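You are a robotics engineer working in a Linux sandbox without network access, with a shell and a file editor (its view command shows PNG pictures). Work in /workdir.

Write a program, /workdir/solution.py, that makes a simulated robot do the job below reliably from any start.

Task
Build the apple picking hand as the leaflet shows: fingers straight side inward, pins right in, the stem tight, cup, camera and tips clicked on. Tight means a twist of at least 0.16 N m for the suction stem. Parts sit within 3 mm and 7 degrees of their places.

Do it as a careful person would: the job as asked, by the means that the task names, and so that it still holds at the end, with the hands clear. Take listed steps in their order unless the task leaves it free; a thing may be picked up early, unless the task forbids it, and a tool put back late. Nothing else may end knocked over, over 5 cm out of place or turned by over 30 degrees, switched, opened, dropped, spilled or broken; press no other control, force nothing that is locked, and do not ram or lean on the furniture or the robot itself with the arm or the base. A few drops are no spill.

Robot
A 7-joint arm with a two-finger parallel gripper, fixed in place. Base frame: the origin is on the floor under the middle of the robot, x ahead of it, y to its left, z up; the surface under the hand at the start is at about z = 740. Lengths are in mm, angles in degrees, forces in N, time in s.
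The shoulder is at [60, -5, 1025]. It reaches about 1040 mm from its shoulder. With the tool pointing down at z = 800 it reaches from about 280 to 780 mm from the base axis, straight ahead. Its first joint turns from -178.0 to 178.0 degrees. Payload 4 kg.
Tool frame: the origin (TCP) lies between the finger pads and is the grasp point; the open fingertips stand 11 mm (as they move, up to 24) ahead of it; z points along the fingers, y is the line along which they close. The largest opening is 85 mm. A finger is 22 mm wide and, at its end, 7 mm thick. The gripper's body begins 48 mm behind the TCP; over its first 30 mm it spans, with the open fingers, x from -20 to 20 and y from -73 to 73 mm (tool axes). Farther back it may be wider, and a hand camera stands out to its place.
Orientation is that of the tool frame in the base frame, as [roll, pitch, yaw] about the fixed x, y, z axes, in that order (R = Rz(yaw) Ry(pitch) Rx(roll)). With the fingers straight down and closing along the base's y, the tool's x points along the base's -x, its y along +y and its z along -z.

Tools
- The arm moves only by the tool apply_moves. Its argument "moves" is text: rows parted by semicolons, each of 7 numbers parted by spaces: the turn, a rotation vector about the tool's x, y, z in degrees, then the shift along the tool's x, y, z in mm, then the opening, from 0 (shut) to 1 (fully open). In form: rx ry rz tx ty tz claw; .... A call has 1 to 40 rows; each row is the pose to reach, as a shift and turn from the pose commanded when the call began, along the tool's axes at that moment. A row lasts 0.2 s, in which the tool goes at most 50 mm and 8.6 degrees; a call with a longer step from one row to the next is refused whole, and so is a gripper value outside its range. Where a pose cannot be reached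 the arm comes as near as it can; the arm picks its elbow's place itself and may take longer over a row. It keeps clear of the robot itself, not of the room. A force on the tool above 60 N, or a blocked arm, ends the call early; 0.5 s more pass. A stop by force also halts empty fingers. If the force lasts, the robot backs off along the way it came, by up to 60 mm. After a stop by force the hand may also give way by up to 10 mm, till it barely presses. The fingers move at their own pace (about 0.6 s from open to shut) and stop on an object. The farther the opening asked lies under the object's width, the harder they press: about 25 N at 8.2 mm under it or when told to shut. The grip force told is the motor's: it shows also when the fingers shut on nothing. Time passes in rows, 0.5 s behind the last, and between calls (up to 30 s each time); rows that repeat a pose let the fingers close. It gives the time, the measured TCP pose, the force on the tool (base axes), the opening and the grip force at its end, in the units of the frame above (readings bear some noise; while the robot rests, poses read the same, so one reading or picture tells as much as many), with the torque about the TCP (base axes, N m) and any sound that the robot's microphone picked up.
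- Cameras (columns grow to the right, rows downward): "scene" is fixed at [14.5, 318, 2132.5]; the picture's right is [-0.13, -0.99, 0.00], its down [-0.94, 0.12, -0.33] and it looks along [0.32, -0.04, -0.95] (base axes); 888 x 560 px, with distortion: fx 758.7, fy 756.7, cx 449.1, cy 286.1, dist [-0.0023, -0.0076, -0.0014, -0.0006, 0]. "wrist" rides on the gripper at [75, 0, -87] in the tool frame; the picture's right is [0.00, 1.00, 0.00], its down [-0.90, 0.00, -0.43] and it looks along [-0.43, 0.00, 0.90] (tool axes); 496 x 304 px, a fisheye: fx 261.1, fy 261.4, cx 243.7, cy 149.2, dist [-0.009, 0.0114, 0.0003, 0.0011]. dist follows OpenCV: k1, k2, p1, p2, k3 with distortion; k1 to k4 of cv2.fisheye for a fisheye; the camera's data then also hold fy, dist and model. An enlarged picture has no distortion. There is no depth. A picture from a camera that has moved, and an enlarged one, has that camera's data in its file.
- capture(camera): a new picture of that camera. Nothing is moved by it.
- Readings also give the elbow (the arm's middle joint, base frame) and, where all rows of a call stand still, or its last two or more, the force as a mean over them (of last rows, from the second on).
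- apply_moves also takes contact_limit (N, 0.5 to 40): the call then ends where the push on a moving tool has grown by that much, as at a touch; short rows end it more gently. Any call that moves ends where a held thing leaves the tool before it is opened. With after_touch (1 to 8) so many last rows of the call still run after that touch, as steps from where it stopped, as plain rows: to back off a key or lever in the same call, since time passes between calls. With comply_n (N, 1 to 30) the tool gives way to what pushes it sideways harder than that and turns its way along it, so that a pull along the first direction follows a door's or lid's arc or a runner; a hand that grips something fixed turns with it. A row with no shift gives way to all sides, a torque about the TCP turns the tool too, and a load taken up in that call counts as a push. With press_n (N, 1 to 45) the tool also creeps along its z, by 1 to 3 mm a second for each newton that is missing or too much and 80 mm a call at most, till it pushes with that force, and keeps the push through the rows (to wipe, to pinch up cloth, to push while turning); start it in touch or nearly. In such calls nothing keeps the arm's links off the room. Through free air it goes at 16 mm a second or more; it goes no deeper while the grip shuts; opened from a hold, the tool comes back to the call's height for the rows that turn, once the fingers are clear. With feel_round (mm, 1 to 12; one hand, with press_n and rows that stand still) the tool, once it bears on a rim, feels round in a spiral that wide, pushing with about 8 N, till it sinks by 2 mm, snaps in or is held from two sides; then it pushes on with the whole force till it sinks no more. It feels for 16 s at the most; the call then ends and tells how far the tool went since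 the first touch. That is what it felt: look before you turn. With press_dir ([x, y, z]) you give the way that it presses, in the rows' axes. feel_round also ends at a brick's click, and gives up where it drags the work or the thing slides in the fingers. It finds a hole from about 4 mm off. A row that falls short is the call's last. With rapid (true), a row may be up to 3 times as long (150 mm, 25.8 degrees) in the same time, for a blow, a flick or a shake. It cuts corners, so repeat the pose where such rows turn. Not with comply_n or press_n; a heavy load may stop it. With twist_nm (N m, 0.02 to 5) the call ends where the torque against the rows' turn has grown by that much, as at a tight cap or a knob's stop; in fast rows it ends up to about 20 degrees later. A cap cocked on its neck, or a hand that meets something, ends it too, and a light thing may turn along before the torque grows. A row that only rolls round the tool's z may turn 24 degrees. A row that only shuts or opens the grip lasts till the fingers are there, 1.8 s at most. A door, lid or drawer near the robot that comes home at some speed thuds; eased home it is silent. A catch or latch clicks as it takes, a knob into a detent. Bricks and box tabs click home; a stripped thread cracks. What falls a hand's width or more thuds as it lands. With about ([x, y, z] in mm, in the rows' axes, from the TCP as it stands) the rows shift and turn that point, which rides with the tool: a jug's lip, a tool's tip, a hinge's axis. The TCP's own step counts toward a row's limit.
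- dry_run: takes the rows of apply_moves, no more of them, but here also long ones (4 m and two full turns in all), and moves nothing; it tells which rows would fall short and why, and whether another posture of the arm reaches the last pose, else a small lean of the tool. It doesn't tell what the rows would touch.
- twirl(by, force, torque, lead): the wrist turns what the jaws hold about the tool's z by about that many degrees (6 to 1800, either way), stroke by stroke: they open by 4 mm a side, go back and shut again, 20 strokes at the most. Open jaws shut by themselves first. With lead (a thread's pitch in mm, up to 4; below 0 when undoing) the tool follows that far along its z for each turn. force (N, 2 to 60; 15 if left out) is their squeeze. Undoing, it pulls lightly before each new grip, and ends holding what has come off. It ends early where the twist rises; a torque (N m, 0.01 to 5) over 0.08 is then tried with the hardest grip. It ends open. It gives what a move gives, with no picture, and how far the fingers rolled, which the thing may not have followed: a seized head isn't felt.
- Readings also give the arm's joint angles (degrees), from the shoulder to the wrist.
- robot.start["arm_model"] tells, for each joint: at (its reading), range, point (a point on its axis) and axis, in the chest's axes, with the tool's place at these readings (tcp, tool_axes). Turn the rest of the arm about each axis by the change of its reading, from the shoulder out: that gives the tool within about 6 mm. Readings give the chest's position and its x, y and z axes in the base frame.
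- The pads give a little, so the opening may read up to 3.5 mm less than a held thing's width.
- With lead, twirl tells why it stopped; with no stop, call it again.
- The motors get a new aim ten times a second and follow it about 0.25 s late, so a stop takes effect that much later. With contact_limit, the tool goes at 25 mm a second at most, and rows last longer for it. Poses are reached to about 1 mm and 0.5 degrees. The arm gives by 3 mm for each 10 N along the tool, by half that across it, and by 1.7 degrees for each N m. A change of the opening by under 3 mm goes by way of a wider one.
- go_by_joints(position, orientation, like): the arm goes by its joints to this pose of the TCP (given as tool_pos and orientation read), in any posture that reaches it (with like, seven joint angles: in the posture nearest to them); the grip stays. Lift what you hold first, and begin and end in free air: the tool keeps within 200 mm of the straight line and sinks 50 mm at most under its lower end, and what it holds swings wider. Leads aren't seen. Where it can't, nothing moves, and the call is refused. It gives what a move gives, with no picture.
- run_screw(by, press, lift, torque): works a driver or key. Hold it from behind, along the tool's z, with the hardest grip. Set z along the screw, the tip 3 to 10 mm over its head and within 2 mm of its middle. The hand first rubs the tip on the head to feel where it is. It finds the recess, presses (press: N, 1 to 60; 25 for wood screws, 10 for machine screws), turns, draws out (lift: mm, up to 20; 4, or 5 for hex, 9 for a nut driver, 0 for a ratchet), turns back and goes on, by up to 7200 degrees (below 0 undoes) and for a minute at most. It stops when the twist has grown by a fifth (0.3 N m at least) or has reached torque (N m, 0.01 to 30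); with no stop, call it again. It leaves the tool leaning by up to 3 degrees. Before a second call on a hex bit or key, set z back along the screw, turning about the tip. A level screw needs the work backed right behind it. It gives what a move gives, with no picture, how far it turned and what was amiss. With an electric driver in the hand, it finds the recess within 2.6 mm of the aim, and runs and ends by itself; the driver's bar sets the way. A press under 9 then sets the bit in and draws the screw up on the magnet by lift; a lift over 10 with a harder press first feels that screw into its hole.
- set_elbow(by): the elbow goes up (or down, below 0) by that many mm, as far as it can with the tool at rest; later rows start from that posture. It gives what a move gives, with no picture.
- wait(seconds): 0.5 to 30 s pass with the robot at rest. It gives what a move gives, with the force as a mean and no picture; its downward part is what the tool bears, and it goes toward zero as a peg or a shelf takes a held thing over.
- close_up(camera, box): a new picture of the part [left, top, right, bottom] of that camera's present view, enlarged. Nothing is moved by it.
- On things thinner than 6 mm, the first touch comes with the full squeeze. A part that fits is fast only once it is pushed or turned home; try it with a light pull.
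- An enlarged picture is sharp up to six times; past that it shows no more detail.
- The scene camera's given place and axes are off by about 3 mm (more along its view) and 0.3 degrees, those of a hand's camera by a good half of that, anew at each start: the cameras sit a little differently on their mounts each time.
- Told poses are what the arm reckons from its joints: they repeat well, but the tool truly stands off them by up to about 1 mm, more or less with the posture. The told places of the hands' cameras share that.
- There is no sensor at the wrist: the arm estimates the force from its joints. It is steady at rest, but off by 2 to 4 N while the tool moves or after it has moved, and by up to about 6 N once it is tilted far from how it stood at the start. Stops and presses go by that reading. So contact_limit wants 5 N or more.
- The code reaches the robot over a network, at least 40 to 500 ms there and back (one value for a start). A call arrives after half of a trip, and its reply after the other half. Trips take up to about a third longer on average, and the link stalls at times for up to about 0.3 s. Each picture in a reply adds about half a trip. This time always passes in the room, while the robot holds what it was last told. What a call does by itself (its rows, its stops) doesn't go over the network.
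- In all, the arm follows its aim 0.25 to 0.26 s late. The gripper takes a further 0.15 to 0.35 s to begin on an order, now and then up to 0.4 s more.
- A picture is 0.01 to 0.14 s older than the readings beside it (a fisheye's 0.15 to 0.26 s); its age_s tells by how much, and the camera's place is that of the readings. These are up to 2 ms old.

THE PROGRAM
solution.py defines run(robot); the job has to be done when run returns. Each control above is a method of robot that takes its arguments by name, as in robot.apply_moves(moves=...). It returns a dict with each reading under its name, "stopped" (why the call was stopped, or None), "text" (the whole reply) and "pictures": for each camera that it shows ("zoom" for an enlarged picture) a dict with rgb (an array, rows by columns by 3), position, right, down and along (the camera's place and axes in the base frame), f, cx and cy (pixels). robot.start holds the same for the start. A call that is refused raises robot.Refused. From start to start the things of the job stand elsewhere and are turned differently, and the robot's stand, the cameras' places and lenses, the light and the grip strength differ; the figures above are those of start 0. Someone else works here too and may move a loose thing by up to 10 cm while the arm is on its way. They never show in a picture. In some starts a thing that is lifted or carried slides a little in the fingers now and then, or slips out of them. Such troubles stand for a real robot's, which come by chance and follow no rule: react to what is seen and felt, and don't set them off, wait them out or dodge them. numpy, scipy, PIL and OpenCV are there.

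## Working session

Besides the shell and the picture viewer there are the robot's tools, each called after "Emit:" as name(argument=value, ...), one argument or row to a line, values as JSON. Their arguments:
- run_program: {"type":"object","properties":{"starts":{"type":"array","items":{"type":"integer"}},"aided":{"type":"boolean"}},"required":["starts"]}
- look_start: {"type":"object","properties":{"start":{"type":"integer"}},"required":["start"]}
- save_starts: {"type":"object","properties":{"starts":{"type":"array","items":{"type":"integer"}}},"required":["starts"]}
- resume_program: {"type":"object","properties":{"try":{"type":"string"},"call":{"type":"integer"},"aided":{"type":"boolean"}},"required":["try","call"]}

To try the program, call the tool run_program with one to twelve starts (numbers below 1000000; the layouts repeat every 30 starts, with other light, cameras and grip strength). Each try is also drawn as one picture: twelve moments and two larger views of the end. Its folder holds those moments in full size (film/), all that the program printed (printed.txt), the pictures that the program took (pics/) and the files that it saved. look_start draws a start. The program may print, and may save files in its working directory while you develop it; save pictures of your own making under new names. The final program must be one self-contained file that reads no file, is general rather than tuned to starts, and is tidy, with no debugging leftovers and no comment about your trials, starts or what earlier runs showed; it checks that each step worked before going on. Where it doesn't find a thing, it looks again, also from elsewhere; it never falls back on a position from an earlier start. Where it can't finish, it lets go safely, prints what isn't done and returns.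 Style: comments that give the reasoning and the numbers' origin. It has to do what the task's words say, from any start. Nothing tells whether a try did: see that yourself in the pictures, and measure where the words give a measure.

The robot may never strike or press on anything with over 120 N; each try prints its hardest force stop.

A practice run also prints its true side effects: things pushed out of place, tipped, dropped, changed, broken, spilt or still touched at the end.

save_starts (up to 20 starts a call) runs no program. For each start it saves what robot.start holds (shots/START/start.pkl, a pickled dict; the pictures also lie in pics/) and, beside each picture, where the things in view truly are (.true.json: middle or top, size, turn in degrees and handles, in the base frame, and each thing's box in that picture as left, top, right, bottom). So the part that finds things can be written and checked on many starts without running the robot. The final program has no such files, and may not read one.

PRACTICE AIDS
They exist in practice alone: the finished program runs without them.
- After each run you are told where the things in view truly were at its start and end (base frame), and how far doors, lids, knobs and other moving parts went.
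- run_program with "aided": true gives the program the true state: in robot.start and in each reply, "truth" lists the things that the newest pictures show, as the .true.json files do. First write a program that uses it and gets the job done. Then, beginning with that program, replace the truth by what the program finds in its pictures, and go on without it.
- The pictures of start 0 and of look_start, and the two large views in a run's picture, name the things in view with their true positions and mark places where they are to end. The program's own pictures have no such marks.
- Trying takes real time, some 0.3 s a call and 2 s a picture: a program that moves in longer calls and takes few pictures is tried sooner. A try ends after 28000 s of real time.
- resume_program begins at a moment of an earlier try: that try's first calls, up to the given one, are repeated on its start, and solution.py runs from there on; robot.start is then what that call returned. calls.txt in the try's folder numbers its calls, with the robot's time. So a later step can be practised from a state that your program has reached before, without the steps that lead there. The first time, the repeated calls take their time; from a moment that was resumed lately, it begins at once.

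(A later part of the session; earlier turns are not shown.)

```bash
cd /workdir/dev; cat src/40_world.py src/50_arm.py
```

```text
# --------------------------------------------------------------------------------------
# What stands where. Every picture checks all the things that it shows and adds new ones,
# so parts that were moved or dropped are found just as they were at first.
# --------------------------------------------------------------------------------------
class Thing(Body):
    """Something on the table. host is the rack or the palm that it sits in, seat its place on the palm."""

    def __init__(self, kind, pose, height, host=None):
        super().__init__(kind.shape, pose)
        self.kind, self.host, self.seat = kind, host, None
        self.height = height        # of its origin over the table; one picture can't tell it well
        self.score, self.scale = 0.0, 0.0       # how well and at how many pixels per mm it was seen
        self.view = None                        # the view that last showed it

    @property
    def upright(self):
        return abs(self.pose[2, 2]) > 0.98


class World:
    def __init__(self):
        self.things, self.table = [], TABLE_Z
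        self.vacated = []       # spots of the table where parts have stood

    def one(self, kind):
        return next((thing for thing in self.things if thing.kind is kind), None)

    @property
    def palm(self):
        return self.one(PALM)

    def loose(self, kind):
        return [thing for thing in self.things if thing.kind is kind and thing.seat is None]

    def seated(self, seat):
        return next((thing for thing in self.things if thing.seat is seat), None)

    def besides(self, thing):
        return [other for other in self.things if other is not thing]

    def refine(self, view, thing, others, reach=10, yaws=(0,)):
        """A copy of the thing, fitted to the picture within reach of where it is taken to be."""
        kind, scale = thing.kind, view.scale(thing.middle)
        pose = shift(Z * (self.table + thing.height - thing.pose[2, 3])) @ thing.pose
        others = others + [Body(kind.content.shape, pose @ slot) for slot in kind.slots]
        pose = view.sweep(kind.shape, [turn_about(thing.middle, Z * yaw) @ pose for yaw in yaws],
                          grid(reach, 1.5 / scale), others, kind.colour)
        tilt_play = 0.1 if thing.upright and thing.host is None else 1.5
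        found = Thing(kind, pose, thing.height, thing.host)
        found.pose = view.fit(found, others, (3, 3, 0.3, tilt_play, tilt_play, 4))
        found.score, found.scale = view.match(found, others, kind.colour if kind in PARTS else None), scale
        found.view = view
        return found

    def track(self, view, thing):
        """Bring a thing's pose up to date. False if the view would show it but doesn't."""
        others = [other for other in self.besides(thing) if other.score >= SURE or other.kind not in PARTS]
        if view.edges(thing, others).share_seen < 0.5:
            return True
        found = self.refine(view, thing, others, yaws=(0,) if thing.kind.round and thing.upright else (0, -3, 3))
        closer = found.scale > 0.8 * thing.scale
        if found.score < (SURE if thing.kind in PARTS and closer else LIKELY):
            return False
        if closer or (found.score >= SURE and apart(found.pose, thing.pose)[0] > 5):
            thing.pose, thing.score, thing.scale, thing.view = found.pose, found.score, found.scale, view
        return True

    def move_palm(self, pose):
        """The palm is screwed down: where it seems to shift, the frame has, and all else with it."""
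        old = self.palm.pose
        for thing in self.things:
            on_palm = thing.kind is PALM or thing.seat is not None
            thing.pose = (pose @ inverse(old) if on_palm else shift(pose[:3, 3] - old[:3, 3])) @ thing.pose
        self.table = pose[2, 3] - DISC_HEIGHT

    def sight_palm(self, view, reach=4, height_play=0.15):
        """The palm's pose by this view, or None if too little of it shows."""
        palm, others = self.palm, self.besides(self.palm)
        if len(view.edges(palm, others).points) < 120:
            return None
        pose = view.sweep(palm.shape, [palm.pose], grid(reach, 1.5 / view.scale(palm.middle)), others)
        pose = view.fit(Body(palm.shape, pose), others, (3, 3, height_play, 0.01, 0.01, 1))
        return pose if view.match(Body(palm.shape, pose), others) > 0.5 else None

    def find_fixture(self, view, kind, patches):
        """The palm by its disc, the holder by its socket, or a rack by the parts in it."""
        if kind.content:
            looks = [stocked(kind, numbers) for count in (3, 2, 1) for numbers in itertools.combinations(range(3), count)]
        else:
            looks = [(kind.shape, kind.shape.solids[kind is HOLDER])]
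        height = DISC_HEIGHT * (kind is PALM)
        others = [thing for thing in self.things if thing.kind not in (kind, kind.content) and thing.score >= SURE]
        best = None
        for blob, (shape, corners) in itertools.product(patches, looks):
            upright = shift(Z * (self.table + height))
            if max(view.lay_on(blob, corners, turn(Z * yaw) @ upright)[0] for yaw in range(0, 180, 20)) < 0.3:
                continue
            laid = [view.lay_on(blob, corners, turn(Z * yaw) @ upright) for yaw in range(0, 360, 3)]
            most = max(overlap for overlap, _ in laid)
            poses = [pose for overlap, pose in laid if overlap > 0.75 * most]
            scale = view.scale(poses[0][:3, 3])
            body = Body(shape, view.sweep(shape, poses, grid(9, 2 / scale), []))
            body.pose = view.fit(body, others, (3, 3, 0.3, 0.05, 0.05, 4))
            score = view.match(body, others)
            if score > (best.score if best else 0.5) and view.edges(body, others).share_seen > 0.6:
                best = Thing(kind, body.pose, height)
                best.score, best.scale = score, scale
                if score > 0.7:
                    break
        return best

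    def find_palm(self, view):
        return self.find_fixture(view, PALM, blobs(view.masks['pale'] & ~view.cover(view.screens), bridge=3))

    def find_leaflet(self, view):
        """It stands behind the palm and faces the robot; its edges tell just where."""
        ground = shift(-DISC_HEIGHT * Z) @ self.palm.pose @ shift(170 * X)
        step = 2.5 / view.scale(ground[:3, 3])
        offsets = grid(300, step)
        offsets = offsets[np.abs(offsets[:, 0]) < 90] @ ground[:3, :3].T
        pose = view.sweep(LEAFLET.shape, [ground @ turn(Z * yaw) for yaw in range(-16, 17, 2)],
                          offsets, [], LEAFLET.colour)
        return self.refine(view, Thing(LEAFLET, pose, 0.0), [], yaws=np.arange(-2, 2.1, 0.5))

    def find_part(self, view, kind, blob):
        """The likeliest way in which a part of this kind, in a rack or on the table, makes this blob."""
        corners = kind.shape.painted_corners
        others = [thing for thing in self.things if thing.score >= SURE or thing.kind not in PARTS]
        found = [self.refine(view, Thing(kind, rack.pose @ slot, slot[2, 3], rack), others, reach=4)
                 for rack in self.things if rack.kind.content is kind
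                 for slot in rack.kind.slots if view.overlap(blob, place(rack.pose @ slot, corners)) > 0.12]
        found = [part for part in found
                 if not any(other.kind is kind and apart(other.pose, part.pose)[0] < 15 for other in others)]
        for rest in kind.rests:
            if max((part.score for part in found), default=0) > (0.7 if found and found[0].host else 0.85):
                break
            alike = kind.round and abs(rest[2, 2]) > 0.98
            laid = [view.lay_on(blob, corners, shift(Z * self.table) @ turn(Z * yaw) @ rest)
                    for yaw in range(0, 360, 360 if alike else 6)]
            # A blob's shape leaves in doubt which end is which, so each quarter turn gets its chance.
            for quarter in range(0, len(laid), 15):
                overlap, pose = max(laid[quarter:quarter + 15], key=lambda pair: pair[0])
                if overlap > 0.3:
                    found.append(self.refine(view, Thing(kind, pose, rest[2, 3]), others, reach=6,
                                             yaws=(0,) if alike else (0, -4, 4, -10, 10)))
        found = [part for part in found
                 if part.host is not None or not any(part.touches(other, -2) for other in others)]
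        # Where the picture is too coarse to tell, a part most likely stands as it was put out.
        return max(found, key=lambda part: part.score + 0.12 * (part.pose[2, 2] > 0.98) / part.scale, default=None)

    def update(self, view):
        """Check the known things against the view, then account for the colours that are left over."""
        doubtful = [thing for thing in self.things if thing.kind in PARTS and thing.seat is None
                    and thing.score < SURE and view.frames(view.project(thing.middle))]
        self.things = [thing for thing in self.things if thing not in doubtful]
        gone = [thing for thing in self.things
                if thing.kind not in (PALM, LEAFLET) and thing.seat is None and not self.track(view, thing)]
        self.things = [thing for thing in self.things if thing not in gone or thing.kind not in PARTS]

        screened = view.cover([*view.screens, self.one(LEAFLET)], grow=5)
        ground = view.masks['brown'] | screened | view.cover(self.things)

        def on_table(blob):
            """Within the arm's reach and with table all round, unlike a leaf on the floor."""
            middle = centroid(blob)
            around = middle + ring(np.linalg.norm(blob - middle, axis=1).max() + 5, 0)[:, :2]
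            distance = np.linalg.norm((view.cast(middle, self.table) - SHOULDER)[:2])
            return 200 < distance < 980 and view.read(ground, around).mean() > 0.7

        def unexplained(colour, wanted, bridge=5):
            # Any thing has pale, grey or dark spots, but only its like shares a part's hue.
            known = [thing for thing in self.things if not (thing in gone and thing.kind is wanted)
                     and (colour in ('pale', 'grey', 'dark') or thing.kind is wanted)]
            return list(filter(on_table, blobs(view.masks[colour] & ~screened & ~view.cover(known), bridge)))

        for kind in (FINGER_RACK, PIN_RACK, FINGER, PIN, CUP, STEM, TIP, HOLDER, CAMERA, FILTER):
            if kind in PARTS:
                # Parts that overlap in the picture make one blob, which gives them up one by one.
                for _ in kind.seats:
                    count = len(self.things)
                    for blob in unexplained(kind.colour, kind)[:6]:
                        part = self.find_part(view, kind, blob)
                        if part is not None and part.score > LIKELY:
                            self.things.append(part)
                    if len(self.things) == count:
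                        break
            elif self.one(kind) in (None, *gone):
                if kind.content:
                    patches = unexplained(kind.content.colour, kind, int(50 * view.scale(view.cast(view.centre, self.table))))
                else:
                    patches = unexplained('grey', kind)
                found = self.find_fixture(view, kind, patches)
                if found is not None:
                    # Whatever was taken to be in the old one, or where the new one stands, is found anew.
                    self.things = [thing for thing in self.things if kind not in (thing.kind, thing.host and thing.host.kind)
                                   and not (thing.kind in PARTS and thing.touches(found, -2))] + [found]


# --------------------------------------------------------------------------------------
# The arm.
# --------------------------------------------------------------------------------------
SHOULDER = np.array([60.0, 0.0, 1025.0])
UPPER_ARM, FOREARM, HAND = 420.8, 314.4, 309.5      # between the joints, from the arm model
FULL_OPENING = 85.0
GIVE = np.array([0.15, 0.15, 0.3])                  # mm per N along the tool's axes, as told
OUTWARD_DOWN = frame(-Y, -Z, np.zeros(3))           # fingers down, camera away from the robot
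WIDE = (104, 10, 384, 290)                          # boxes of the hand camera: the surroundings,
NEAR = (144, 60, 344, 260)                          # and the held part with its seat


class Trouble(Exception):
    """A step didn't go as planned; a fresh look and another try may mend it."""


def wrist_of(poses):
    """The wrist's centre as seen from the shoulder."""
    return poses[..., :3, 3] - HAND * poses[..., :3, 2] - SHOULDER


def dot(a, b):
    return (a * b).sum(axis=-1)


def twist(poses, axis, zero):
    """How far the tool is rolled from direction zero once its z is swung onto axis."""
    x, z = poses[..., :3, 0], poses[..., :3, 2]
    x = x - (z + axis) * (dot(x, axis) / (1.000001 + dot(z, axis)))[..., None]
    return np.degrees(np.arctan2(dot(x, np.cross(zero, axis)), dot(x, zero)))


def outward(points):
    return unit((points - SHOULDER) * (1, 1, 0))


def roll_of(poses):
    """The camera's bearing: 0 is away from the robot. The last joint can't take it through 180."""
    return twist(poses, -Z, outward(poses[..., :3, 3]))


def upright_tool(point, roll):
    return shift(point) @ turn(Z * (heading(point - SHOULDER) + roll)) @ OUTWARD_DOWN


def strain(poses):
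    """How awkward tool poses are for the arm with its elbow up; infinite near a joint's limit."""
    z, wrist = poses[..., :3, 2], wrist_of(poses)
    span, out = np.linalg.norm(wrist, axis=-1), unit(wrist * (1, 1, 0))
    at_wrist = np.arccos(np.clip((FOREARM ** 2 + span ** 2 - UPPER_ARM ** 2) / (2 * FOREARM * span), -1, 1))
    dip = (np.arcsin(wrist[..., 2] / span) - at_wrist)[..., None]
    forearm, side = out * np.cos(dip) + Z * np.sin(dip), np.cross(Z, out)
    above = np.cross(forearm, side)
    fifth = np.degrees(np.arctan2(dot(z, side), np.maximum(np.abs(dot(z, above)), 0.3)))
    sixth = np.degrees(np.arccos(np.clip(dot(z, forearm), -1, 1)))
    seventh = np.maximum(np.abs(twist(poses, forearm, above) + fifth), np.abs(roll_of(poses)))
    tilt = np.degrees(np.arccos(np.clip(-z[..., 2], -1, 1)))
    radius = np.linalg.norm(wrist[..., :2], axis=-1)
    cost = np.zeros(span.shape)
    # Each measure: where it begins to cost, the excess that costs 1, and where it is ruled out.
    for measure, easy, dear, limit in ((seventh, 115, 30, 183), (sixth, 100, 8, 113), (tilt, 0, 30, 63),
                                       (span, 685, 20, 724), (-span, -310, 25, -265), (-radius, -250, 30, -200)):
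        cost += np.where(measure > limit, np.inf, (np.maximum(measure - easy, 0) / dear) ** 2)
    return cost


def within_reach(pose):
    """The pose, leant about its TCP as far as it takes to keep the elbow a little bent."""
    side = np.cross(Z, outward(pose[:3, 3]))
    for _ in range(60):
        if np.linalg.norm(wrist_of(pose)) <= 725:
            break
        pose = turn_about(pose[:3, 3], -side) @ pose
    return pose


def crossing(a, b, last_joint):
    """Poses from a (left out) to b that go round the shoulder and never turn the camera past the robot.

    The tool passes through upright halfway, so that the wrist's joints don't wind up over time.
    """
    ends = []
    for pose in (a, b):
        arm = pose[:3, 3] - SHOULDER
        lean = turn_of(turn(-Z * heading(arm)) @ pose @ inverse(turn(Z * roll_of(pose)) @ OUTWARD_DOWN))
        ends.append([heading(arm), np.hypot(*arm[:2]), arm[2], roll_of(pose), *lean])
    ends[0][3] = last_joint + wrap(ends[0][3] - last_joint)     # near 180 only the joint tells the side
    straighten = min(1.0, apart(a, b)[1] / 60)
    way = [a]
    for t in np.linspace(0, 1, 121)[1:]:
        bearing, radius, height, roll, *lean = np.array([1 - t, t]) @ ends
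        lean = np.array(lean) * (1 - straighten * np.sin(np.pi * t))
        way.append(within_reach(shift(SHOULDER) @ turn(Z * bearing) @ shift((radius, 0, height))
                                @ turn(lean) @ turn(Z * roll) @ OUTWARD_DOWN))
    rows = [a]
    for pose, following in zip(way[1:], way[2:]):
        length, angle = apart(rows[-1], following)
        if length > 40 or angle > 7:
            rows += between(rows[-1], pose, 40)
    return (rows + between(rows[-1], b, 40))[1:]


def hand_bodies(tool, opening):
    return [Body(jaws_shape(round(opening)), tool), Body(WRIST, tool)]


LIMB = Shape([lathe((65, -65), (65, UPPER_ARM + 65), sides=12)], spacing=50)


class Arm:
    """The robot in terms of poses. Rows count from the commanded pose, which is kept in aim."""

    def __init__(self, robot):
        self.robot, self.sounds = robot, []
        self.note(robot.start)
        self.aim, self.opening, self.tare = self.pose, min(self.width, FULL_OPENING), self.force
        self.mount = inverse(self.pose) @ self.camera_pose(robot.start['pictures']['wrist'])

    @staticmethod
    def camera_pose(picture):
        pose = shift(picture['position'])
        pose[:3, :3] = Rotation.from_matrix(np.c_[picture['right'], picture['down'], picture['along']]).as_matrix()
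        return pose

    def note(self, reply):
        self.pose = shift(reply['tool_pos'])
        self.pose[:3, :3] = Rotation.from_euler('xyz', reply['orientation'], degrees=True).as_matrix()
        self.width, self.force = reply['grip_width'], np.array(reply['ft_force'], float)
        self.joints, self.elbow = np.array(reply['joint angles']), np.array(reply['elbow'])
        if reply.get('heard'):
            self.sounds.append(str(reply['heard']))

    def call(self, control, **arguments):
        try:
            reply = getattr(self.robot, control)(**arguments)
        except self.robot.Refused as refusal:
            raise Trouble(f'{control} was refused: {refusal}') from None
        self.note(reply)
        return reply

    def reckon_aim(self):
        """After the robot has moved by itself: the aim is off the pose by the arm's give under its load."""
        load = (self.force - self.tare) @ self.pose[:3, :3]
        self.aim = self.pose @ shift(-GIVE * load)

    def rows(self, poses):
        steps = [inverse(self.aim) @ pose for pose in poses]
        return ';'.join(' '.join(f'{n:.3f}' for n in (*turn_of(step), *step[:3, 3], self.opening / FULL_OPENING))
                        for step in steps)

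    def follow(self, poses, **limits):
        """Go through the poses, a row each. Gives the reason if the robot stopped short."""
        poses = [*poses, poses[-1]]
        for first in range(0, len(poses), 20):      # 20 rows keep a call's turn under half a turn
            rows = poses[first:first + 20]
            stopped = self.call('apply_moves', moves=self.rows(rows), **limits)['stopped']
            if stopped:
                self.reckon_aim()
                return stopped
            self.aim = rows[-1]
        return None

    def move(self, poses, **limits):
        """Follow poses through free air."""
        stopped = self.follow(poses, **limits)
        if stopped:
            raise Trouble(f'the arm was stopped: {stopped}')
        # Friction leaves the tool up to 0.5 mm off its aim at random; what is left is my own error.
        length, angle = apart(self.aim, self.pose)
        self.aim, self.tare = blend(self.aim, self.pose, 1.0 if length > 1.5 or angle > 1 else 0.5), self.force

    def go(self, goal, step=25.0, **limits):
        self.move(between(self.aim, goal, step), **limits)

    def grip(self, opening):
        self.opening = float(np.clip(opening, 0, FULL_OPENING))
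        self.follow([self.aim])

    def press(self, direction, force, **options):
        """Push along a direction of the base frame, then take the load off without drawing back."""
        self.call('apply_moves', moves=self.rows([self.aim] * 8), press_n=force,
                  press_dir=[float(n) for n in direction @ self.aim[:3, :3]], **options)
        self.reckon_aim()
        pressed = self.pose
        self.follow(between(self.aim, pressed, 5))
        return pressed

    def unwind(self, point):
        """Go by the joints to point, fingers down, in the posture that strain assumes."""
        wrist = wrist_of(upright_tool(point, 0))
        span = np.linalg.norm(wrist)
        at_shoulder = np.arccos((UPPER_ARM ** 2 + span ** 2 - FOREARM ** 2) / (2 * UPPER_ARM * span))
        second = np.degrees(np.arccos(wrist[2] / span) - at_shoulder)
        fourth = np.degrees(np.arccos((span ** 2 - UPPER_ARM ** 2 - FOREARM ** 2) / (2 * UPPER_ARM * FOREARM)))
        roll = np.clip(self.joints[6], -120, 120)
        angles = Rotation.from_matrix(upright_tool(point, roll)[:3, :3]).as_euler('xyz', degrees=True)
        like = (heading(wrist), second, 0, fourth, 0, 180 - second - fourth, roll)
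        self.call('go_by_joints', position=[float(n) for n in point], orientation=[float(n) for n in angles],
                  like=[float(n) for n in like])
        self.aim, self.tare = self.pose, self.force

    @property
    def wound_up(self):
        """Whether the elbow has drifted to one side, or the wrist has turned over."""
        side = unit(np.cross(Z, wrist_of(self.pose)))
        return abs((self.elbow - SHOULDER) @ side) > 120 or abs(self.joints[2]) > 80 or abs(self.joints[4]) > 130

    def hand_view(self, box):
        picture = self.call('close_up', camera='wrist', box=list(box))['pictures']['zoom']
        return View(picture, self.pose @ self.mount, hand_bodies(self.pose, self.width)[:1])

    def scene_view(self, box):
        picture = self.call('close_up', camera='scene', box=[int(n) for n in box])['pictures']['zoom']
        limbs = [Body(LIMB, shift(self.elbow) @ turn(turn_onto(Z, end - self.elbow)))
                 for end in (SHOULDER, SHOULDER + wrist_of(self.pose))]
        return View(picture, self.camera_pose(picture), hand_bodies(self.pose, self.width) + limbs)

    def calibrate_camera(self):
        """The hand camera sits a few mm off its told place; the pads in its picture show by how much."""
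        view = self.hand_view(WIDE)
        view.screens, jaws = [], Body(jaws_shape(round(self.width, 1)), self.pose)
        right, down, along = view.pose[:3, :3].T
        start = view.sweep(jaws.shape, [shift(along * depth) @ jaws.pose for depth in range(-6, 7, 2)],
                           grid(6, 0.4, right, down), [])
        jaws.pose = view.fit(jaws, [], (2, 2, 3, 0.1, 0.1, 0.15), view.pose, start)
        if view.match(jaws, []) < SURE:
            return False
        self.mount = inverse(jaws.pose) @ view.pose
        return True
```

```bash
cd /workdir/dev; cat src/60_plan.py
```

```text
# --------------------------------------------------------------------------------------
# Planning: a grasp has to suit both where the part is and where it goes.
# --------------------------------------------------------------------------------------
STAND_OFF = 50.0        # the hand waits this far back from a grasp: clear of the part, which is mid-picture
MARGINS = (6.0, 2.0)    # from loose neighbours: roomy if it can be had, else twice the error of a look
SNUG = 1.2              # from the table and from what the part sits in, which are measured closely
LEANS = (0, 6, 12, 18, 24, 31, 40, 50, 60, 70, 80, 90)

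# A place for a part: its pose there, the ways out (lists of shifts), what it sits in, its seat.
Berth = collections.namedtuple('Berth', 'pose exits host seat')
# The part's pose in the tool frame, its width between the pads, and how poor a hold that is.
Grasp = collections.namedtuple('Grasp', 'hold width cost')
# The tool's pose at a berth, the part's way out, and how wide the jaws may open there.
Visit = collections.namedtuple('Visit', 'berth tool exit opening cost')
# Which part to take, by what grasp and visit, and the berth to bring it to.
Plan = collections.namedtuple('Plan', 'part grasp visit goal')


@functools.lru_cache(maxsize=None)
def grasps_of(kind):
    """All ways to hold a part: the hand leans about the line along which the pads close."""
    grasps = []
    for (number, (grip, width, floor)), lean, side, across, rise in itertools.product(
            enumerate(kind.grips), LEANS, (1, -1), (11, 7.5, 4.5), (0, 3, 7)):
        if lean == 0 and (side < 0 or across < 11):
            continue
        sin, cos = np.sin(np.radians(lean)) + 1e-9, np.cos(np.radians(lean)) + 1e-9
        # The pads' leading corner reaches past the part's axis by across, and the axis leaves the
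        # pads, by their end or by their side, at the grip's floor.
        abreast = np.array([side * (11 - across * cos), 0, fingertip(width) - across * sin])
        inside = min(across * sin / cos, (22 - across * cos) / sin)
        hold = frame(Y, np.array([side * sin, 0, -cos]), abreast) @ shift(-Z * (inside + floor + rise))
        grasps.append(Grasp(hold @ inverse(grip), width, 0.3 * number + (11 - across) ** 2 / 20 + rise / 3))
    return grasps


def socket_berth(kind, pose, host, seat=None):
    """A part leaves a seat or a slot along its axis; a pin must also clear the finger's bulge."""
    depth = (host.kind if seat is None else kind).depth + (14 if kind is PIN else 8)
    return Berth(pose, [[pose[:3, 2] * depth]], host, seat)


class Planner:
    def __init__(self, world, arm):
        self.world, self.arm = world, arm

    def clear(self, bodies, obstacles, margin, host=None):
        def room(thing):
            return min(margin, SNUG) if host is not None and host in (thing, thing.host) else margin

        return (all(body.heights.min() > self.world.table + min(margin, SNUG) for body in bodies)
                and not any(body.touches(thing, room(thing)) for body in bodies for thing in obstacles))

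    def table_berth(self, pose):
        """From the table a part goes straight up, or first out from under the palm's rim."""
        away = unit((pose[:3, 3] - self.world.palm.pose[:3, 3]) * (1, 1, 0))
        return Berth(pose, [[30 * Z]] + [[3 * Z + out * away, 30 * Z + out * away] for out in (15, 35)], None, None)

    def berth_of(self, part):
        if part.host is None:
            return self.table_berth(part.pose)
        return socket_berth(part.kind, part.pose, part.host, part.seat)

    def seat_pose(self, kind, seat):
        """A tip's seat is its finger's stud, which the play in the socket lets stand up to 3 mm off."""
        if kind is TIP:
            number = next(n for n, other in enumerate(TIP.seats) if other is seat)
            return self.world.seated(FINGER.seats[number]).pose @ inverse(FINGER.seats[number]) @ seat
        return self.world.palm.pose @ seat

    def free_spots(self, obstacles):
        """The two roomiest spots within easy reach. Lying between things, they are on the table."""
        middles = np.array([thing.middle for thing in obstacles if thing.score >= SURE or thing.kind not in PARTS])
        spots = np.vstack([(a + b) / 2 for a, b in itertools.combinations([*middles, *self.world.vacated], 2)]
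                          + self.world.vacated) * (1, 1, 0) + Z * self.world.table
        taken = np.vstack([place(thing.pose, thing.shape.probes[::3]) for thing in obstacles])
        room = np.linalg.norm(spots[:, None, :2] - taken[:, :2], axis=2).min(axis=1)
        merit = np.minimum(room, 110) - 0.2 * np.abs(np.linalg.norm((spots - SHOULDER)[:, :2], axis=1) - 520)
        return spots[np.argsort(-merit)[:2]]

    def seat_berth(self, kind, seat):
        return socket_berth(kind, self.seat_pose(kind, seat), self.world.palm, seat)

    def free_seats(self, kind):
        return [self.seat_berth(kind, seat) for seat in kind.seats if self.world.seated(seat) is None]

    def stopovers(self, kind, obstacles):
        """Lists of berths from which a new grasp can do better, the handiest first."""
        yield [socket_berth(kind, rack.pose @ slot, rack) for rack in obstacles if rack.kind.content is kind
               for slot in rack.kind.slots
               if not any(apart(rack.pose @ slot, other.pose)[0] < 20 for other in self.world.loose(kind))]
        spots = self.free_spots(obstacles)
        for rest in kind.rests:
            # Laid crosswise to the arm, a part can be taken from either end with the camera either way.
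            standing = rest[2, 2] > 0.98
            yield [self.table_berth(shift(spot + Z * (0 if standing else 3))
                                    @ turn(Z * (heading(spot - SHOULDER) + yaw - heading(rest[:3, 2]))) @ rest)
                   for spot in spots for yaw in ((0, 45, 90, 135) if standing and not kind.round else (100, 260))]

    def options(self, kind, grasp, berths):
        """(cost, berth, tool pose) for all the poses within the arm's range, the cheapest first."""
        if not berths:
            return []
        tools = np.array([berth.pose for berth in berths])[:, None] @ kind.twins @ inverse(grasp.hold)
        lifted = np.array([shift(berth.exits[0][-1]) for berth in berths])[:, None] @ tools
        costs = np.max([strain(poses) for poses in (tools, tools @ shift(-STAND_OFF * Z), lifted)], axis=0)
        # The root makes a plan stick once the hand has turned to it.
        costs += 0.3 * np.linalg.norm(tools[..., :3, :3] - self.arm.pose[:3, :3], axis=(-1, -2)) ** 0.5
        return sorted(((costs[at], berths[at[0]], tools[at]) for at in zip(*np.nonzero(np.isfinite(costs)))),
                      key=lambda option: option[0])

    def visit(self, kind, grasp, options, obstacles, margin, budget=np.inf):
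        """The first of the options at which the hand, open or holding the part, comes and goes freely."""
        def and_above(pose):
            return [pose] + [within_reach(shift(Z * up) @ pose) for up in (35, 70, 110, 150)]

        def hand_clear(poses, opening):
            return all(self.clear(hand_bodies(pose, opening), obstacles, margin, berth.host) for pose in poses)

        def exit_clear(exit):
            poses = [shift(exit[0] / 2) @ tool, shift(exit[0]) @ tool, *and_above(shift(exit[-1]) @ tool)]
            in_the_way = [thing for thing in obstacles if berth.host is None or berth.host not in (thing, thing.host)]
            return hand_clear(poses, grasp.width) and not any(
                Body(kind.shape, pose @ grasp.hold).touches(thing, margin - 3) for pose in poses for thing in in_the_way)

        for cost, berth, tool in options:
            if cost >= budget:
                break
            if not hand_clear([tool], grasp.width):
                continue
            way_in = [tool, tool @ shift(-Z * STAND_OFF / 2), *and_above(tool @ shift(-Z * STAND_OFF))]
            spare = next((spare for spare in (16, 8) if hand_clear(way_in, grasp.width + spare)), None)
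            exit = spare and next((exit for exit in berth.exits if exit_clear(exit)), None)
            if exit:
                return Visit(berth, tool, exit, grasp.width + spare, cost)
        return None

    def carry(self, part, berths, obstacles):
        """The cheapest plan that takes a part to one of these berths, or None."""
        kind, grasps = part.kind, grasps_of(part.kind)
        starts = [self.options(kind, grasp, [self.berth_of(part)]) for grasp in grasps]
        ends = [here and self.options(kind, grasp, berths) for grasp, here in zip(grasps, starts)]
        # A tight fit costs as much as leaning by 35 degrees at both ends.
        bounds = sorted((grasps[n].cost + starts[n][0][0] + ends[n][0][0] + 3 * tight, n, tight)
                        for n in range(len(grasps)) if ends[n] for tight in (0, 1))
        best, least = None, np.inf
        for bound, n, tight in bounds:
            if bound >= least:
                break
            spent = grasps[n].cost + 3 * tight
            first = self.visit(kind, grasps[n], starts[n], obstacles, MARGINS[tight], least - spent - ends[n][0][0])
            second = first and self.visit(kind, grasps[n], ends[n], obstacles, MARGINS[tight], least - spent - first.cost)
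            if second:
                best, least = Plan(part, grasps[n], first, second.berth), spent + first.cost + second.cost
        return best

    def plan(self, part):
        """What to carry where, so that this part gets to a seat or at least a step nearer."""
        kind, world = part.kind, self.world
        obstacles = world.besides(part)
        plan = self.carry(part, self.free_seats(kind), obstacles)
        if plan is None and kind is FINGER:
            # A hand that has to lean to reach the rack can't serve the far socket. A finger that is
            # in already can be taken upright, though, and so move over to make room.
            for other in filter(None, map(world.seated, kind.seats)):
                if plan is None and self.carry(part, [self.seat_berth(kind, other.seat)],
                                               [thing for thing in obstacles if thing is not other]):
                    plan = self.carry(other, self.free_seats(kind), world.besides(other))
        for berths in self.stopovers(kind, obstacles) if plan is None else ():
            plan = plan or self.carry(part, berths, obstacles)
        if plan is None:
            raise Trouble(f'the hand has no room to take the {kind.name}')
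        return plan

    def put(self, kind, grasp, goal):
        """The visit that sets the held part down: at the berth planned, if the grasp still allows it."""
        if goal.seat is not None:
            goal = self.seat_berth(kind, goal.seat)
        for berths in itertools.chain([[goal], self.free_seats(kind)], self.stopovers(kind, self.world.things)):
            options = self.options(kind, grasp, berths)
            # The last margin lets a part that has slid a little still go in.
            for margin in (*MARGINS, -1.5):
                visit = self.visit(kind, grasp, options, self.world.things, margin)
                if visit:
                    return visit
        raise Trouble(f'there is no room to put the {kind.name} down')

    def route(self, goal, opening, load=()):
        """Poses that take the hand, with the bodies in load (tool frame), up, across and down to goal."""
        def bodies(tool):
            return hand_bodies(tool, opening) + [Body(body.shape, tool @ body.pose) for body in load]

        def raised(tool, floor):
            return within_reach(shift(Z * max(0, floor - min(body.heights.min() for body in bodies(tool)))) @ tool)

        start, things = self.arm.aim, self.world.things
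        length, angle = apart(start, goal)
        direct = between(start, goal, 15)
        if length < 8 and angle < 6:
            return direct
        if length < 140 and angle < 35 and all(self.clear(bodies(pose), things, 5) for pose in direct):
            return direct
        # Loose things may have been moved unseen, so the hand crosses above the tallest of them.
        lowest = max([self.world.table + 45] + [thing.heights.max() for thing in things
                                                if thing.kind not in (PALM, LEAFLET) and thing.seat is None]) + 18
        for floor in lowest + np.arange(0, 260, 25):
            up, over = raised(start, floor), raised(goal, floor)
            across = crossing(up, over, self.arm.joints[6])
            halves = [blend(a, b, 0.5) for a, b in zip([up, *across], across)]
            if all(self.clear(bodies(pose), things, 12) for pose in across + halves):
                return between(start, up, 25) + across + between(over, goal, 25)
        raise Trouble('there is no clear way for the hand')
```

```bash
cd /workdir/dev; cat src/70_task.py; cat tail.py; cat build.sh; cat ed.py
```

```text
# --------------------------------------------------------------------------------------
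# The job.
# --------------------------------------------------------------------------------------
TOUCH = 7.0         # N: just over the force reading's error in motion
PRESS = 14.0        # N: enough for the clicks; from about 20 N the parts slide between the pads
SHOVE = 25.0        # N: with the shut fingers, for a part that stands proud
HOME = 1.2          # mm: a part this near its seat is in; the task allows 3
ASKEW = 5.0         # degrees: the task allows 7
TIGHT = 0.22        # N m: a good third over the 0.16 that is asked for
PITCH = 1.5         # mm a turn, of the stem's thread


class Builder:
    def __init__(self, robot):
        self.arm, self.world = Arm(robot), World()
        self.planner = Planner(self.world, self.arm)
        scene = robot.start['pictures']['scene']
        self.whole_scene = View(scene, Arm.camera_pose(scene), [])
        self.scene_error = np.zeros(3)
        self.kind = self.grasp = self.goal = None       # of the part in the hand

    # ---- getting about and looking ----

    def travel(self, goal):
        arm = self.arm
        load = [Body(self.kind.shape, self.grasp.hold)] if self.grasp else []
        for fell_short in (False, True):
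            if fell_short or (arm.wound_up and apart(arm.pose, goal)[0] > 140):
                self.unwind(load)
            arm.move(self.planner.route(goal, arm.width, load))
            length, angle = apart(arm.pose, goal)
            if length < 6 and angle < 3:
                return
        raise Trouble('the arm fell short of its goal')

    def unwind(self, load=()):
        """Put the arm's posture right. The hand may swing for that, so it first rises over the leaflet."""
        point = (SHOULDER + 420 * outward(self.arm.pose[:3, 3])) * (1, 1, 0) + Z * (self.world.table + 340)
        above = within_reach(shift(Z * (point[2] - self.arm.pose[2, 3])) @ self.arm.aim)
        self.arm.move(between(self.arm.aim, above, 40))
        self.arm.unwind(point)

    def look(self):
        view = self.arm.hand_view(WIDE)
        self.sight_palm(view)
        self.world.update(view)
        return view

    def sight_palm(self, view):
        pose = self.world.sight_palm(view)
        if pose is not None:
            self.world.move_palm(pose)

    def hover(self, point, height=170, roll=None):
        """Go above a point, which the hand camera then has near the middle of its picture."""
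        roll = np.clip(roll_of(self.arm.pose), -120, 120) if roll is None else roll
        radius = np.clip(np.linalg.norm((point - SHOULDER)[:2]), 290, 800)
        for up in range(height, 420, 25):
            spot = (SHOULDER + radius * outward(point)) * (1, 1, 0) + Z * (self.world.table + up)
            pose = within_reach(upright_tool(spot, roll))
            if self.planner.clear(hand_bodies(pose, FULL_OPENING), self.world.things, 20):
                break
        self.travel(pose)
        if self.arm.opening < 50:
            self.arm.grip(60)

    def scene_view(self, point, half_width):
        whole = self.whole_scene
        half = np.minimum(half_width * whole.scale(point) * whole.size / whole.size[0], whole.size / 2)
        centre = np.clip(whole.project(point), half, whole.size - half)
        view = self.arm.scene_view((*(centre - half), *(centre + half)))
        view.pose = shift(self.scene_error) @ view.pose
        return view

    def lookouts(self, near):
        """Points from above which the hand camera covers the table, the nearest first."""
        points = [SHOULDER + place(turn(Z * (heading(near - SHOULDER) + bearing)), radius * X)
                  for radius, bearings in ((450, (-50, 0, 50)), (720, (-45, -15, 15, 45))) for bearing in bearings]
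        return sorted(points, key=lambda point: np.linalg.norm((point - self.arm.pose[:3, 3])[:2]))

    def step_aside(self):
        """Draw the arm back to one side and then the other, first away from the scene camera."""
        ahead = self.world.palm.middle - SHOULDER
        away = -1 if np.cross(ahead, self.whole_scene.eye - SHOULDER)[2] > 0 else 1
        for side in (away, -away):
            yield self.hover(SHOULDER + place(turn(Z * (heading(ahead) + side * 60)), 300 * X), 320)

    def overlook(self):
        self.world.update(self.scene_view(self.world.palm.middle - 60 * outward(self.world.palm.middle), 640))

    def glimpses_of_palm(self):
        """Where the palm seems to be: by the scene camera, and failing that from over the table."""
        yield self.world.find_palm(self.scene_view(self.arm.pose[:3, 3], 2000))
        for point in self.lookouts(self.arm.pose[:3, 3]):
            self.hover(point, 320, roll=0)
            yield self.world.find_palm(self.scene_view(point, 2000))
            yield self.world.find_palm(self.arm.hand_view(WIDE))

    def survey(self):
        """Find the kit from above, then measure the palm closely with the hand camera."""
        world = self.world
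        self.unwind()
        for guess in filter(None, self.glimpses_of_palm()):
            world.things, leaflets = [guess], []
            for _ in itertools.chain([None], self.step_aside()):
                leaflets.append(world.find_leaflet(self.scene_view(guess.middle, 900)))
                world.things = world.besides(world.one(LEAFLET)) + [max(leaflets, key=lambda thing: thing.score)]
                self.overlook()
                if world.one(LEAFLET).score > 0.5 and all(map(world.one, (*PARTS, FINGER_RACK, PIN_RACK, HOLDER))):
                    break
            for roll in (None, -90, 90):
                self.hover(guess.middle, 200, roll)
                if not self.arm.calibrate_camera():
                    continue
                view = self.arm.hand_view(WIDE)
                palm, before = world.find_palm(view), guess.pose
                if palm:
                    world.move_palm(view.fit(palm, [], (3, 3, 5, 0.01, 0.01, 2)))
                    guess.score, self.scene_error = palm.score, (guess.pose - before)[:3, 3]
                    world.update(view)
                    return
        raise Trouble('the palm was not found')

    def locate(self, kind):
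        """A loose part of this kind that the hand camera has just seen from above."""
        def leads():
            yield
            near = self.arm.pose[:3, 3]
            self.hover(near, 220)
            yield self.look()
            for _ in self.step_aside():
                yield self.overlook()
            for roll in (-90, 90):
                self.hover(self.world.palm.middle, 220, roll)
                yield self.look()
            for point in self.lookouts(self.world.palm.middle):
                self.hover(point, 250, roll=0)
                yield self.look()

        visited = []
        for _ in leads():
            while True:
                def visits(part):
                    return sum(np.linalg.norm(part.middle - spot) < 25 for spot in visited)

                # Nearer parts go first: that leaves room to lean the hand toward the farther ones.
                parts = sorted((part for part in self.world.loose(kind) if visits(part) < 3),
                               key=lambda part: (part.score < SURE, np.linalg.norm(part.middle - SHOULDER)))
                if not parts:
                    break
                self.hover(parts[0].middle, roll=(None, -110, 110)[visits(parts[0])])
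                visited.append(parts[0].middle)
                view = self.look()
                seen = [part for part in self.world.loose(kind) if part.view is view and part.score >= SURE]
                if seen:
                    return min(seen, key=lambda part: np.linalg.norm(part.middle - visited[-1]))
        raise Trouble(f'no {kind.name} was found')

    # ---- taking a part ----

    def take(self, part):
        arm, kind = self.arm, part.kind
        for _ in range(5):
            part, grasp, visit, self.goal = self.planner.plan(part)
            ready = visit.tool @ shift(-STAND_OFF * Z)
            length, angle = apart(arm.pose, ready)
            if length < 7 and angle < 5:
                break
            arm.grip(visit.opening)
            self.travel(ready)
            self.look()
            if part not in self.world.things:
                near = [other for other in self.world.loose(kind) if np.linalg.norm(other.middle - part.middle) < 15]
                if not near:
                    raise Trouble(f'the {kind.name} is no longer where it was')
                part = near[0]
        else:
            raise Trouble(f'the looks at the {kind.name} do not agree')
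        if arm.opening != visit.opening:
            arm.grip(visit.opening)
        arm.go(ready)
        arm.go(visit.tool, step=5, contact_limit=TOUCH + 2)
        closing = arm.pose
        arm.grip(0)
        if not -4 < arm.width - grasp.width < 3:        # the pads give by up to 3.5 mm
            arm.grip(visit.opening)
            raise Trouble(f'the jaws did not close on the {kind.name}')
        # The pads centre the part between them and square it up; along them it stays as it stood.
        slip = (inverse(closing) @ visit.tool)[:3, 3] * (1, 0, 1)
        self.kind, self.grasp = kind, Grasp(shift(slip) @ grasp.hold, grasp.width, 0)
        self.world.things.remove(part)
        if part.host is None:
            self.world.vacated.append(part.middle)
        for offset in visit.exit:
            arm.go(shift(offset) @ closing, step=6)

    def check_grip(self):
        if self.arm.width < self.grasp.width - 7:
            self.grasp = None
            raise Trouble(f'the {self.kind.name} slipped out of the fingers')

    def sight_held(self, view):
        """Measure how the part sits in the jaws: it can slide along the pads and turn between them."""
        kind, tool = self.kind, self.arm.pose
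        part, pads = Body(kind.shape, tool @ self.grasp.hold), tool @ shift(Z * (fingertip(self.grasp.width) - 8))
        others = [thing for thing in self.world.things if thing.seat is not None]
        as_taken = Body(kind.shape, view.fit(part, others, (0.4, 0.3, 0.3, 0.7, 1.5, 0.7), pads))
        start = view.sweep(kind.shape, [pads @ turn(Y * angle) @ inverse(pads) @ part.pose for angle in range(-30, 31, 3)],
                           grid(14, 0.6, tool[:3, 0], tool[:3, 2]), others, kind.colour)
        slid = Body(kind.shape, view.fit(part, others, (4, 0.3, 4, 0.7, 15, 0.7), pads, start))
        part = max((as_taken, 0.1), (slid, 0), key=lambda pair: view.match(pair[0], others) + pair[1])[0]
        self.grasp = self.grasp._replace(hold=inverse(tool) @ part.pose)
        return part

    # ---- putting it in ----

    def sight_fingers(self, view):
        """A finger can lean by a degree or two in its socket."""
        for seat in FINGER.seats:
            finger = self.world.seated(seat)
            if finger and len(view.edges(finger, self.world.besides(finger)).points) > 100:
                finger.pose = view.fit(finger, self.world.besides(finger), (0.2, 0.2, 0.1, 0.7, 0.7, 0.7),
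                                       finger.pose @ shift(10 * Z), reaches=(8, 5, 3, 2))

    def line_up(self):
        """Bring the held part before its berth, judging both by the same picture."""
        visit = self.planner.put(self.kind, self.grasp, self.goal)
        self.travel(shift(visit.exit[-1] + 10 * unit(visit.exit[-1])) @ visit.tool)
        for _ in range(4):
            view = self.arm.hand_view(NEAR)
            self.check_grip()
            before = self.grasp.hold
            view.screens.append(self.sight_held(view))
            self.sight_palm(view)
            if self.kind is TIP:
                self.sight_fingers(view)
            visit = self.planner.put(self.kind, self.grasp, self.goal)
            ready = shift(visit.exit[-1]) @ visit.tool
            length, angle = apart(self.arm.pose, ready)
            self.travel(ready)
            if length < 14 and angle < 3 and apart(before, self.grasp.hold)[0] < 1.5:
                break
        return visit

    def insert(self, visit):
        """Slide the held part into its seat or slot. Gives how far it then stands proud, by the arm's pose."""
        arm, kind, axis = self.arm, self.kind, unit(visit.exit[0])
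        depth = kind.depth if visit.berth.seat is not None else visit.berth.host.kind.depth
        # The stem goes no farther than the start of its thread.
        home = shift(axis * (6 if kind is STEM else 0)) @ visit.tool
        arm.go(shift(axis * (depth + 2)) @ visit.tool, step=4, contact_limit=TOUCH + 2)
        arm.sounds.clear()
        arm.follow(between(arm.aim, home, 2.5), contact_limit=TOUCH)
        force = 5 if kind is STEM or visit.berth.seat is None else PRESS
        proud = (arm.press(-axis, force) - home)[:3, 3] @ axis
        if proud > 3 and not self.clicked():
            proud = (arm.press(-axis, max(force, 9), feel_round=3) - home)[:3, 3] @ axis
        return 0.0 if self.clicked() else proud

    def clicked(self):
        return any('snap' in sound or 'click' in sound for sound in self.arm.sounds)

    def let_go(self, opening):
        self.arm.grip(opening)
        self.grasp = None
        self.arm.go(self.arm.aim @ shift(-STAND_OFF * Z), step=12)

    def put(self):
        """Put the held part into a seat, or else down where it can be taken better. Gives the part."""
        arm, kind = self.arm, self.kind
        for _ in range(4):
            visit = self.line_up()
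            berth = visit.berth
            if berth.host is None:
                for offset in reversed(visit.exit[:-1]):
                    arm.go(shift(offset) @ visit.tool, step=6)
                if arm.follow(between(arm.aim, visit.tool, 3), contact_limit=TOUCH):
                    arm.follow([arm.pose])
                break
            if self.insert(visit) < 3:
                break
            self.check_grip()
            arm.go(shift(visit.exit[-1]) @ visit.tool, step=6)
        else:
            raise Trouble(f'the {kind.name} does not go in')
        self.let_go(visit.opening)
        part = Thing(kind, berth.pose, berth.pose[2, 3] - self.world.table, berth.host)
        if berth.host is None:
            part.height -= part.heights.min() - self.world.table
        part.seat, part.score = berth.seat, 1.0
        self.world.things.append(part)
        return part

    # ---- making sure ----

    def inspect(self, part):
        """Measure a part at its seat. Gives how far it stands proud, and how far it leans."""
        view, kind, others = self.arm.hand_view(NEAR), part.kind, self.world.besides(part)
        self.sight_palm(view)
        seat = self.planner.seat_pose(kind, part.seat)
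        axis = seat[:3, 2]
        start = view.sweep(kind.shape, [shift(axis * out) @ seat for out in np.arange(0, kind.depth + 1, 0.7)],
                           grid(2 if kind in (FINGER, TIP) else 0.4, 0.4, seat[:3, 0], seat[:3, 1]), others, kind.colour)
        aside = 1.5 if kind is TIP else 0.15
        part.pose = view.fit(Body(kind.shape, seat), others, (aside, aside, 8, 1.5, 1.5, 1.5), seat, start)
        if view.match(part, others) < 0.45:
            self.world.things.remove(part)
            raise Trouble(f'the {kind.name} is not on its seat')
        return (part.pose - seat)[:3, 3] @ axis, angle_between(part.pose[:3, 2], axis)

    def reach_for(self, part, grasps):
        """Bring the hand to its stand-off at a seated part, for the first of these grasps that has room."""
        berth = self.planner.berth_of(part)
        for margin, grasp in itertools.product(MARGINS, grasps):
            visit = self.planner.visit(part.kind, grasp, self.planner.options(part.kind, grasp, [berth]),
                                       self.world.besides(part), margin)
            if visit:
                self.arm.grip(visit.opening if grasp.width else 0)
                self.travel(visit.tool @ shift(-STAND_OFF * Z))
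                self.arm.go(visit.tool, step=5, contact_limit=TOUCH + 2)
                return visit
        raise Trouble(f'the hand has no room at the {part.kind.name}')

    def shove(self, part):
        """Push a part home with the shut fingers: their ends for most, their side for a pin."""
        top, axis, end = part.shape.corners[:, 2].max() + 4, part.pose[:3, 2], fingertip(0)
        if part.kind is PIN:
            holds = [frame(Y, side * X, (-side * (11 + top), 0, end - 7)) for side in (1, -1)]
        else:
            holds = [frame(Y, -Z, (0, 0, end + top))]
        visit = self.reach_for(part, [Grasp(hold, 0, 0) for hold in holds])
        self.arm.follow(between(self.arm.aim, shift(-axis * (part.kind.depth + 4)) @ visit.tool, 2.5),
                        contact_limit=TOUCH)
        self.arm.press(-axis, SHOVE)
        self.arm.go(visit.tool, step=6)
        self.arm.go(visit.tool @ shift(-STAND_OFF * Z))
        self.arm.grip(40)

    def tighten(self, stem):
        """Screw the stem down until the twist reaches TIGHT."""
        arm = self.arm
        seat = self.planner.seat_pose(STEM, stem.seat)
        stem.pose = shift(Z * (stem.pose - seat)[2, 3]) @ seat
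        visit = self.reach_for(stem, grasps_of(STEM)[:1])
        arm.grip(0)
        arm.press(-Z, 5)
        for _ in range(3):
            stopped = arm.call('twirl', by=1080, force=15, torque=TIGHT, lead=PITCH)['stopped']
            if stopped:
                break
        arm.aim, arm.opening = arm.pose, arm.width
        self.let_go(visit.opening)
        return bool(stopped) and 'torque' in stopped

    def secure(self, part):
        """Check that a part is home, and see to it if it isn't."""
        kind = part.kind
        done = kind not in (STEM, CUP, CAMERA, TIP) or (kind is not STEM and self.clicked())
        for last in (False, False, True):
            proud, lean = self.inspect(part)
            if done and lean < ASKEW and (proud < HOME or (self.clicked() and proud < 3)):
                return
            if last:
                break
            if kind is STEM:
                done = self.tighten(part)
            else:
                self.shove(part)
                done = True
        if proud > 2.5 or lean > 7 or not done:
            raise Trouble(f'the {kind.name} is {proud:.1f} mm proud, leans by {lean:.0f} degrees or is not fast')

    def back_off(self):
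        """Get clear after trouble, the way the hand came."""
        if self.grasp and self.arm.width < self.grasp.width - 7:
            self.grasp = None
        self.arm.follow(between(self.arm.aim, self.arm.pose @ shift(-Z * (20 if self.grasp else STAND_OFF)), 10))

    def fit_one(self, kind):
        for _ in range(8):
            try:
                if self.grasp is None:
                    self.take(self.locate(kind))
                part = self.put()
                if part.seat is not None:
                    self.secure(part)
                    return
            except Trouble as trouble:
                print(f'Trying again, since {trouble}.')
                self.back_off()
        raise Trouble(f'a {kind.name} could not be fitted')

    def build(self):
        self.survey()
        for kind in PARTS:
            for _ in kind.seats:
                self.fit_one(kind)
        self.hover(self.world.palm.middle, 260)


def run(robot):
    builder = Builder(robot)
    try:
        builder.build()
        print('The hand is built.')
    except Trouble as trouble:
        print(f'Stopped: {trouble}.')


# ---- dev harness ----
import pickle as _pk, time as _time, traceback as _tb
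np.set_printoptions(suppress=True, linewidth=200, precision=2)
def _pv(T): return np.r_[T[:3,3], turn_of(T)].round(2)
_B = []
def LOG(*a):
    with open('log.txt', 'a') as f: print(*a, file=f)
class _Rec:
    def __init__(s, robot):
        s._r = robot; s.start = robot.start; s.Refused = robot.Refused; s.n = 0; s.t = 0
        s.f = None if hasattr(robot, 'replay') else open('rec.pkl', 'wb')
        s.dump(('start', {}, robot.start))
    def dump(s, x):
        if s.f: _pk.dump(x, s.f); s.f.flush()
    def __getattr__(s, name):
        def call(**k):
            s.n += 1
            try: r = getattr(s._r, name)(**k)
            except s.Refused as e:
                s.dump((name, k, str(e))); LOG(s.n, 'REFUSED', name, e); raise
            s.dump((name, k, dict(r))); s.t = r['time_s']
            kk = {a: (b.count(';') + 1 if a == 'moves' else b) for a, b in k.items() if a not in ('press_dir', 'position', 'orientation', 'like')}
            LOG(' ', s.n, name[:5], kk, 't', r['time_s'], r['tool_pos'], 'F', r['ft_force'], 'w', r['grip_width'], 'q', np.round(r['joint angles']).astype(int), r.get('heard') or '', r.get('fingers rolled') or '', r['stopped'] or '')
            return r
        return call
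def _draw(view, bodies, name):
    im = view.rgb.copy(); sc = view.screens
    for b in bodies:
        view.screens = [s for s in sc if s is not b]
        e = view.edges(b, [o for o in bodies if o is not b], 2000); p = np.round(e.pixels).astype(int)
        im[p[:, 1], p[:, 0]] = (0, 255, 0) if getattr(b, 'score', 1) >= SURE else (255, 0, 255)
    view.screens = sc
    cv2.imwrite('v%03d_%s.jpg' % (_B[0].arm.robot.n, name), im[..., ::-1], [cv2.IMWRITE_JPEG_QUALITY, 92])
def _wrap(cls, name, after):
    f = getattr(cls, name)
    def g(self, *a, **k):
        pre = getattr(self, 'grasp', None)
        r = f(self, *a, **k); after(self, r, pre, *a); return r
    setattr(cls, name, g)
_wrap(Builder, '__init__', lambda s, r, p, *a: _B.insert(0, s))
def _upd(s, r, p, view):
    LOG('UPDATE', ' '.join('%s:%.2f%s' % (t.kind.name[-4:], t.score, '' if t.upright or t.host else 'L') for t in s.things if t.view is view), '| n', len(s.things), 'palm', _pv(s.palm.pose)); _draw(view, s.things, 'look')
_wrap(World, 'update', _upd)
_wrap(Arm, 'calibrate_camera', lambda s, r, p: LOG('CALIB', r, _pv(s.mount)))
_wrap(Arm, 'hand_view', lambda s, r, p, *a: setattr(s, 'last_view', r))
def _tl(T): return 'tilt %d roll %d' % (angle_between(T[:3, 2], -Z), roll_of(T))
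_wrap(Planner, 'plan', lambda s, r, p, part: LOG('PLAN', part.kind.name, _pv(r.part.pose), _tl(r.visit.tool), 'cost %.1f %.1f' % (r.grasp.cost, r.visit.cost), 'open', r.visit.opening, 'hold', _pv(r.grasp.hold), 'to', r.goal.host and r.goal.host.kind.name))
def _held(s, r, p, view):
    pads = shift(Z * (fingertip(p.width) - 8))
    LOG('HELD', s.kind.name, 'moved', _pv(inverse(pads) @ s.grasp.hold @ inverse(p.hold) @ pads), 'foot', (s.grasp.hold - p.hold)[:3, 3], 'match %.2f' % view.match(r, []))
_wrap(Builder, 'sight_held', _held)
def _put(s, r, p, kind, grasp, goal):
    LOG('PUT', kind.name, _tl(r.tool), 'at', _pv(r.tool)[:3], 'open', r.opening, r.berth.host and r.berth.host.kind.name, 'palm', _pv(s.world.palm.pose))
    v = s.arm.last_view
    if len(v.screens) > 1 and not hasattr(v, 'drawn'): v.drawn = 1; _draw(v, s.world.things + v.screens[1:], 'held')
_wrap(Planner, 'put', _put)
_wrap(Builder, 'insert', lambda s, r, p, v: LOG('INSERT', s.kind.name, np.round(r, 2), s.arm.sounds))
_insp = Builder.inspect
def _inspect(s, part, *a, **k):
    r = None
    try: r = _insp(s, part, *a, **k); return r
    finally:
        v = s.arm.last_view
        LOG('INSPECT', part.kind.name, r and np.round(r, 2), 'match %.2f' % v.match(part, s.world.besides(part))); _draw(v, s.world.besides(part) + [part], 'insp')
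Builder.inspect = _inspect
_print = print
def print(*a, file=None):
    if file: return _print(*a, file=file)
    _print('[%d]' % _B[0].arm.robot.n, *a); LOG('SAY', *a)
_run = run
def run(robot):
    t = _time.time(); r = _Rec(robot)
    _run(r)
    print('calls', r.n, 'sim', r.t, 'real', round(_time.time() - t))
#!/bin/bash
cd /workdir/dev
if [ "$1" = final ]; then cat src/*.py > ../solution.py; else cat src/*.py tail.py $1 > ../solution.py; fi
python3 -c "import ast;ast.parse(open('../solution.py').read())" && wc -l ../solution.py
def sub(f,*pairs):
    f='/workdir/dev/src/'+[x for x in __import__('os').listdir('/workdir/dev/src') if x.startswith(str(f))][0]; s=open(f).read()
    for p in pairs:
        if len(p)==2:
            assert s.count(p[0])==1,(s.count(p[0]),p[0]); s=s.replace(*p)
        else:
            assert s.count(p[0])==1,(s.count(p[0]),p[0]); a=s.index(p[0]); b=s.index(p[1],a) if p[1] else len(s); s=s[:a]+p[2]+s[b:]
    open(f,'w').write(s)
```

```bash
cd /workdir/dev; ./build.sh; ls /workdir; ls /workdir/runs 2>/dev/null; df -h /workdir | tail -1
```

```text
1725 ../solution.py
dev
pics
runs
shots
solution.py
start0
001_start0
003_start0
004_start0
005_start0
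006_start0
007_start0
/dev/vda        252G  1.6G   80G   2% /
```

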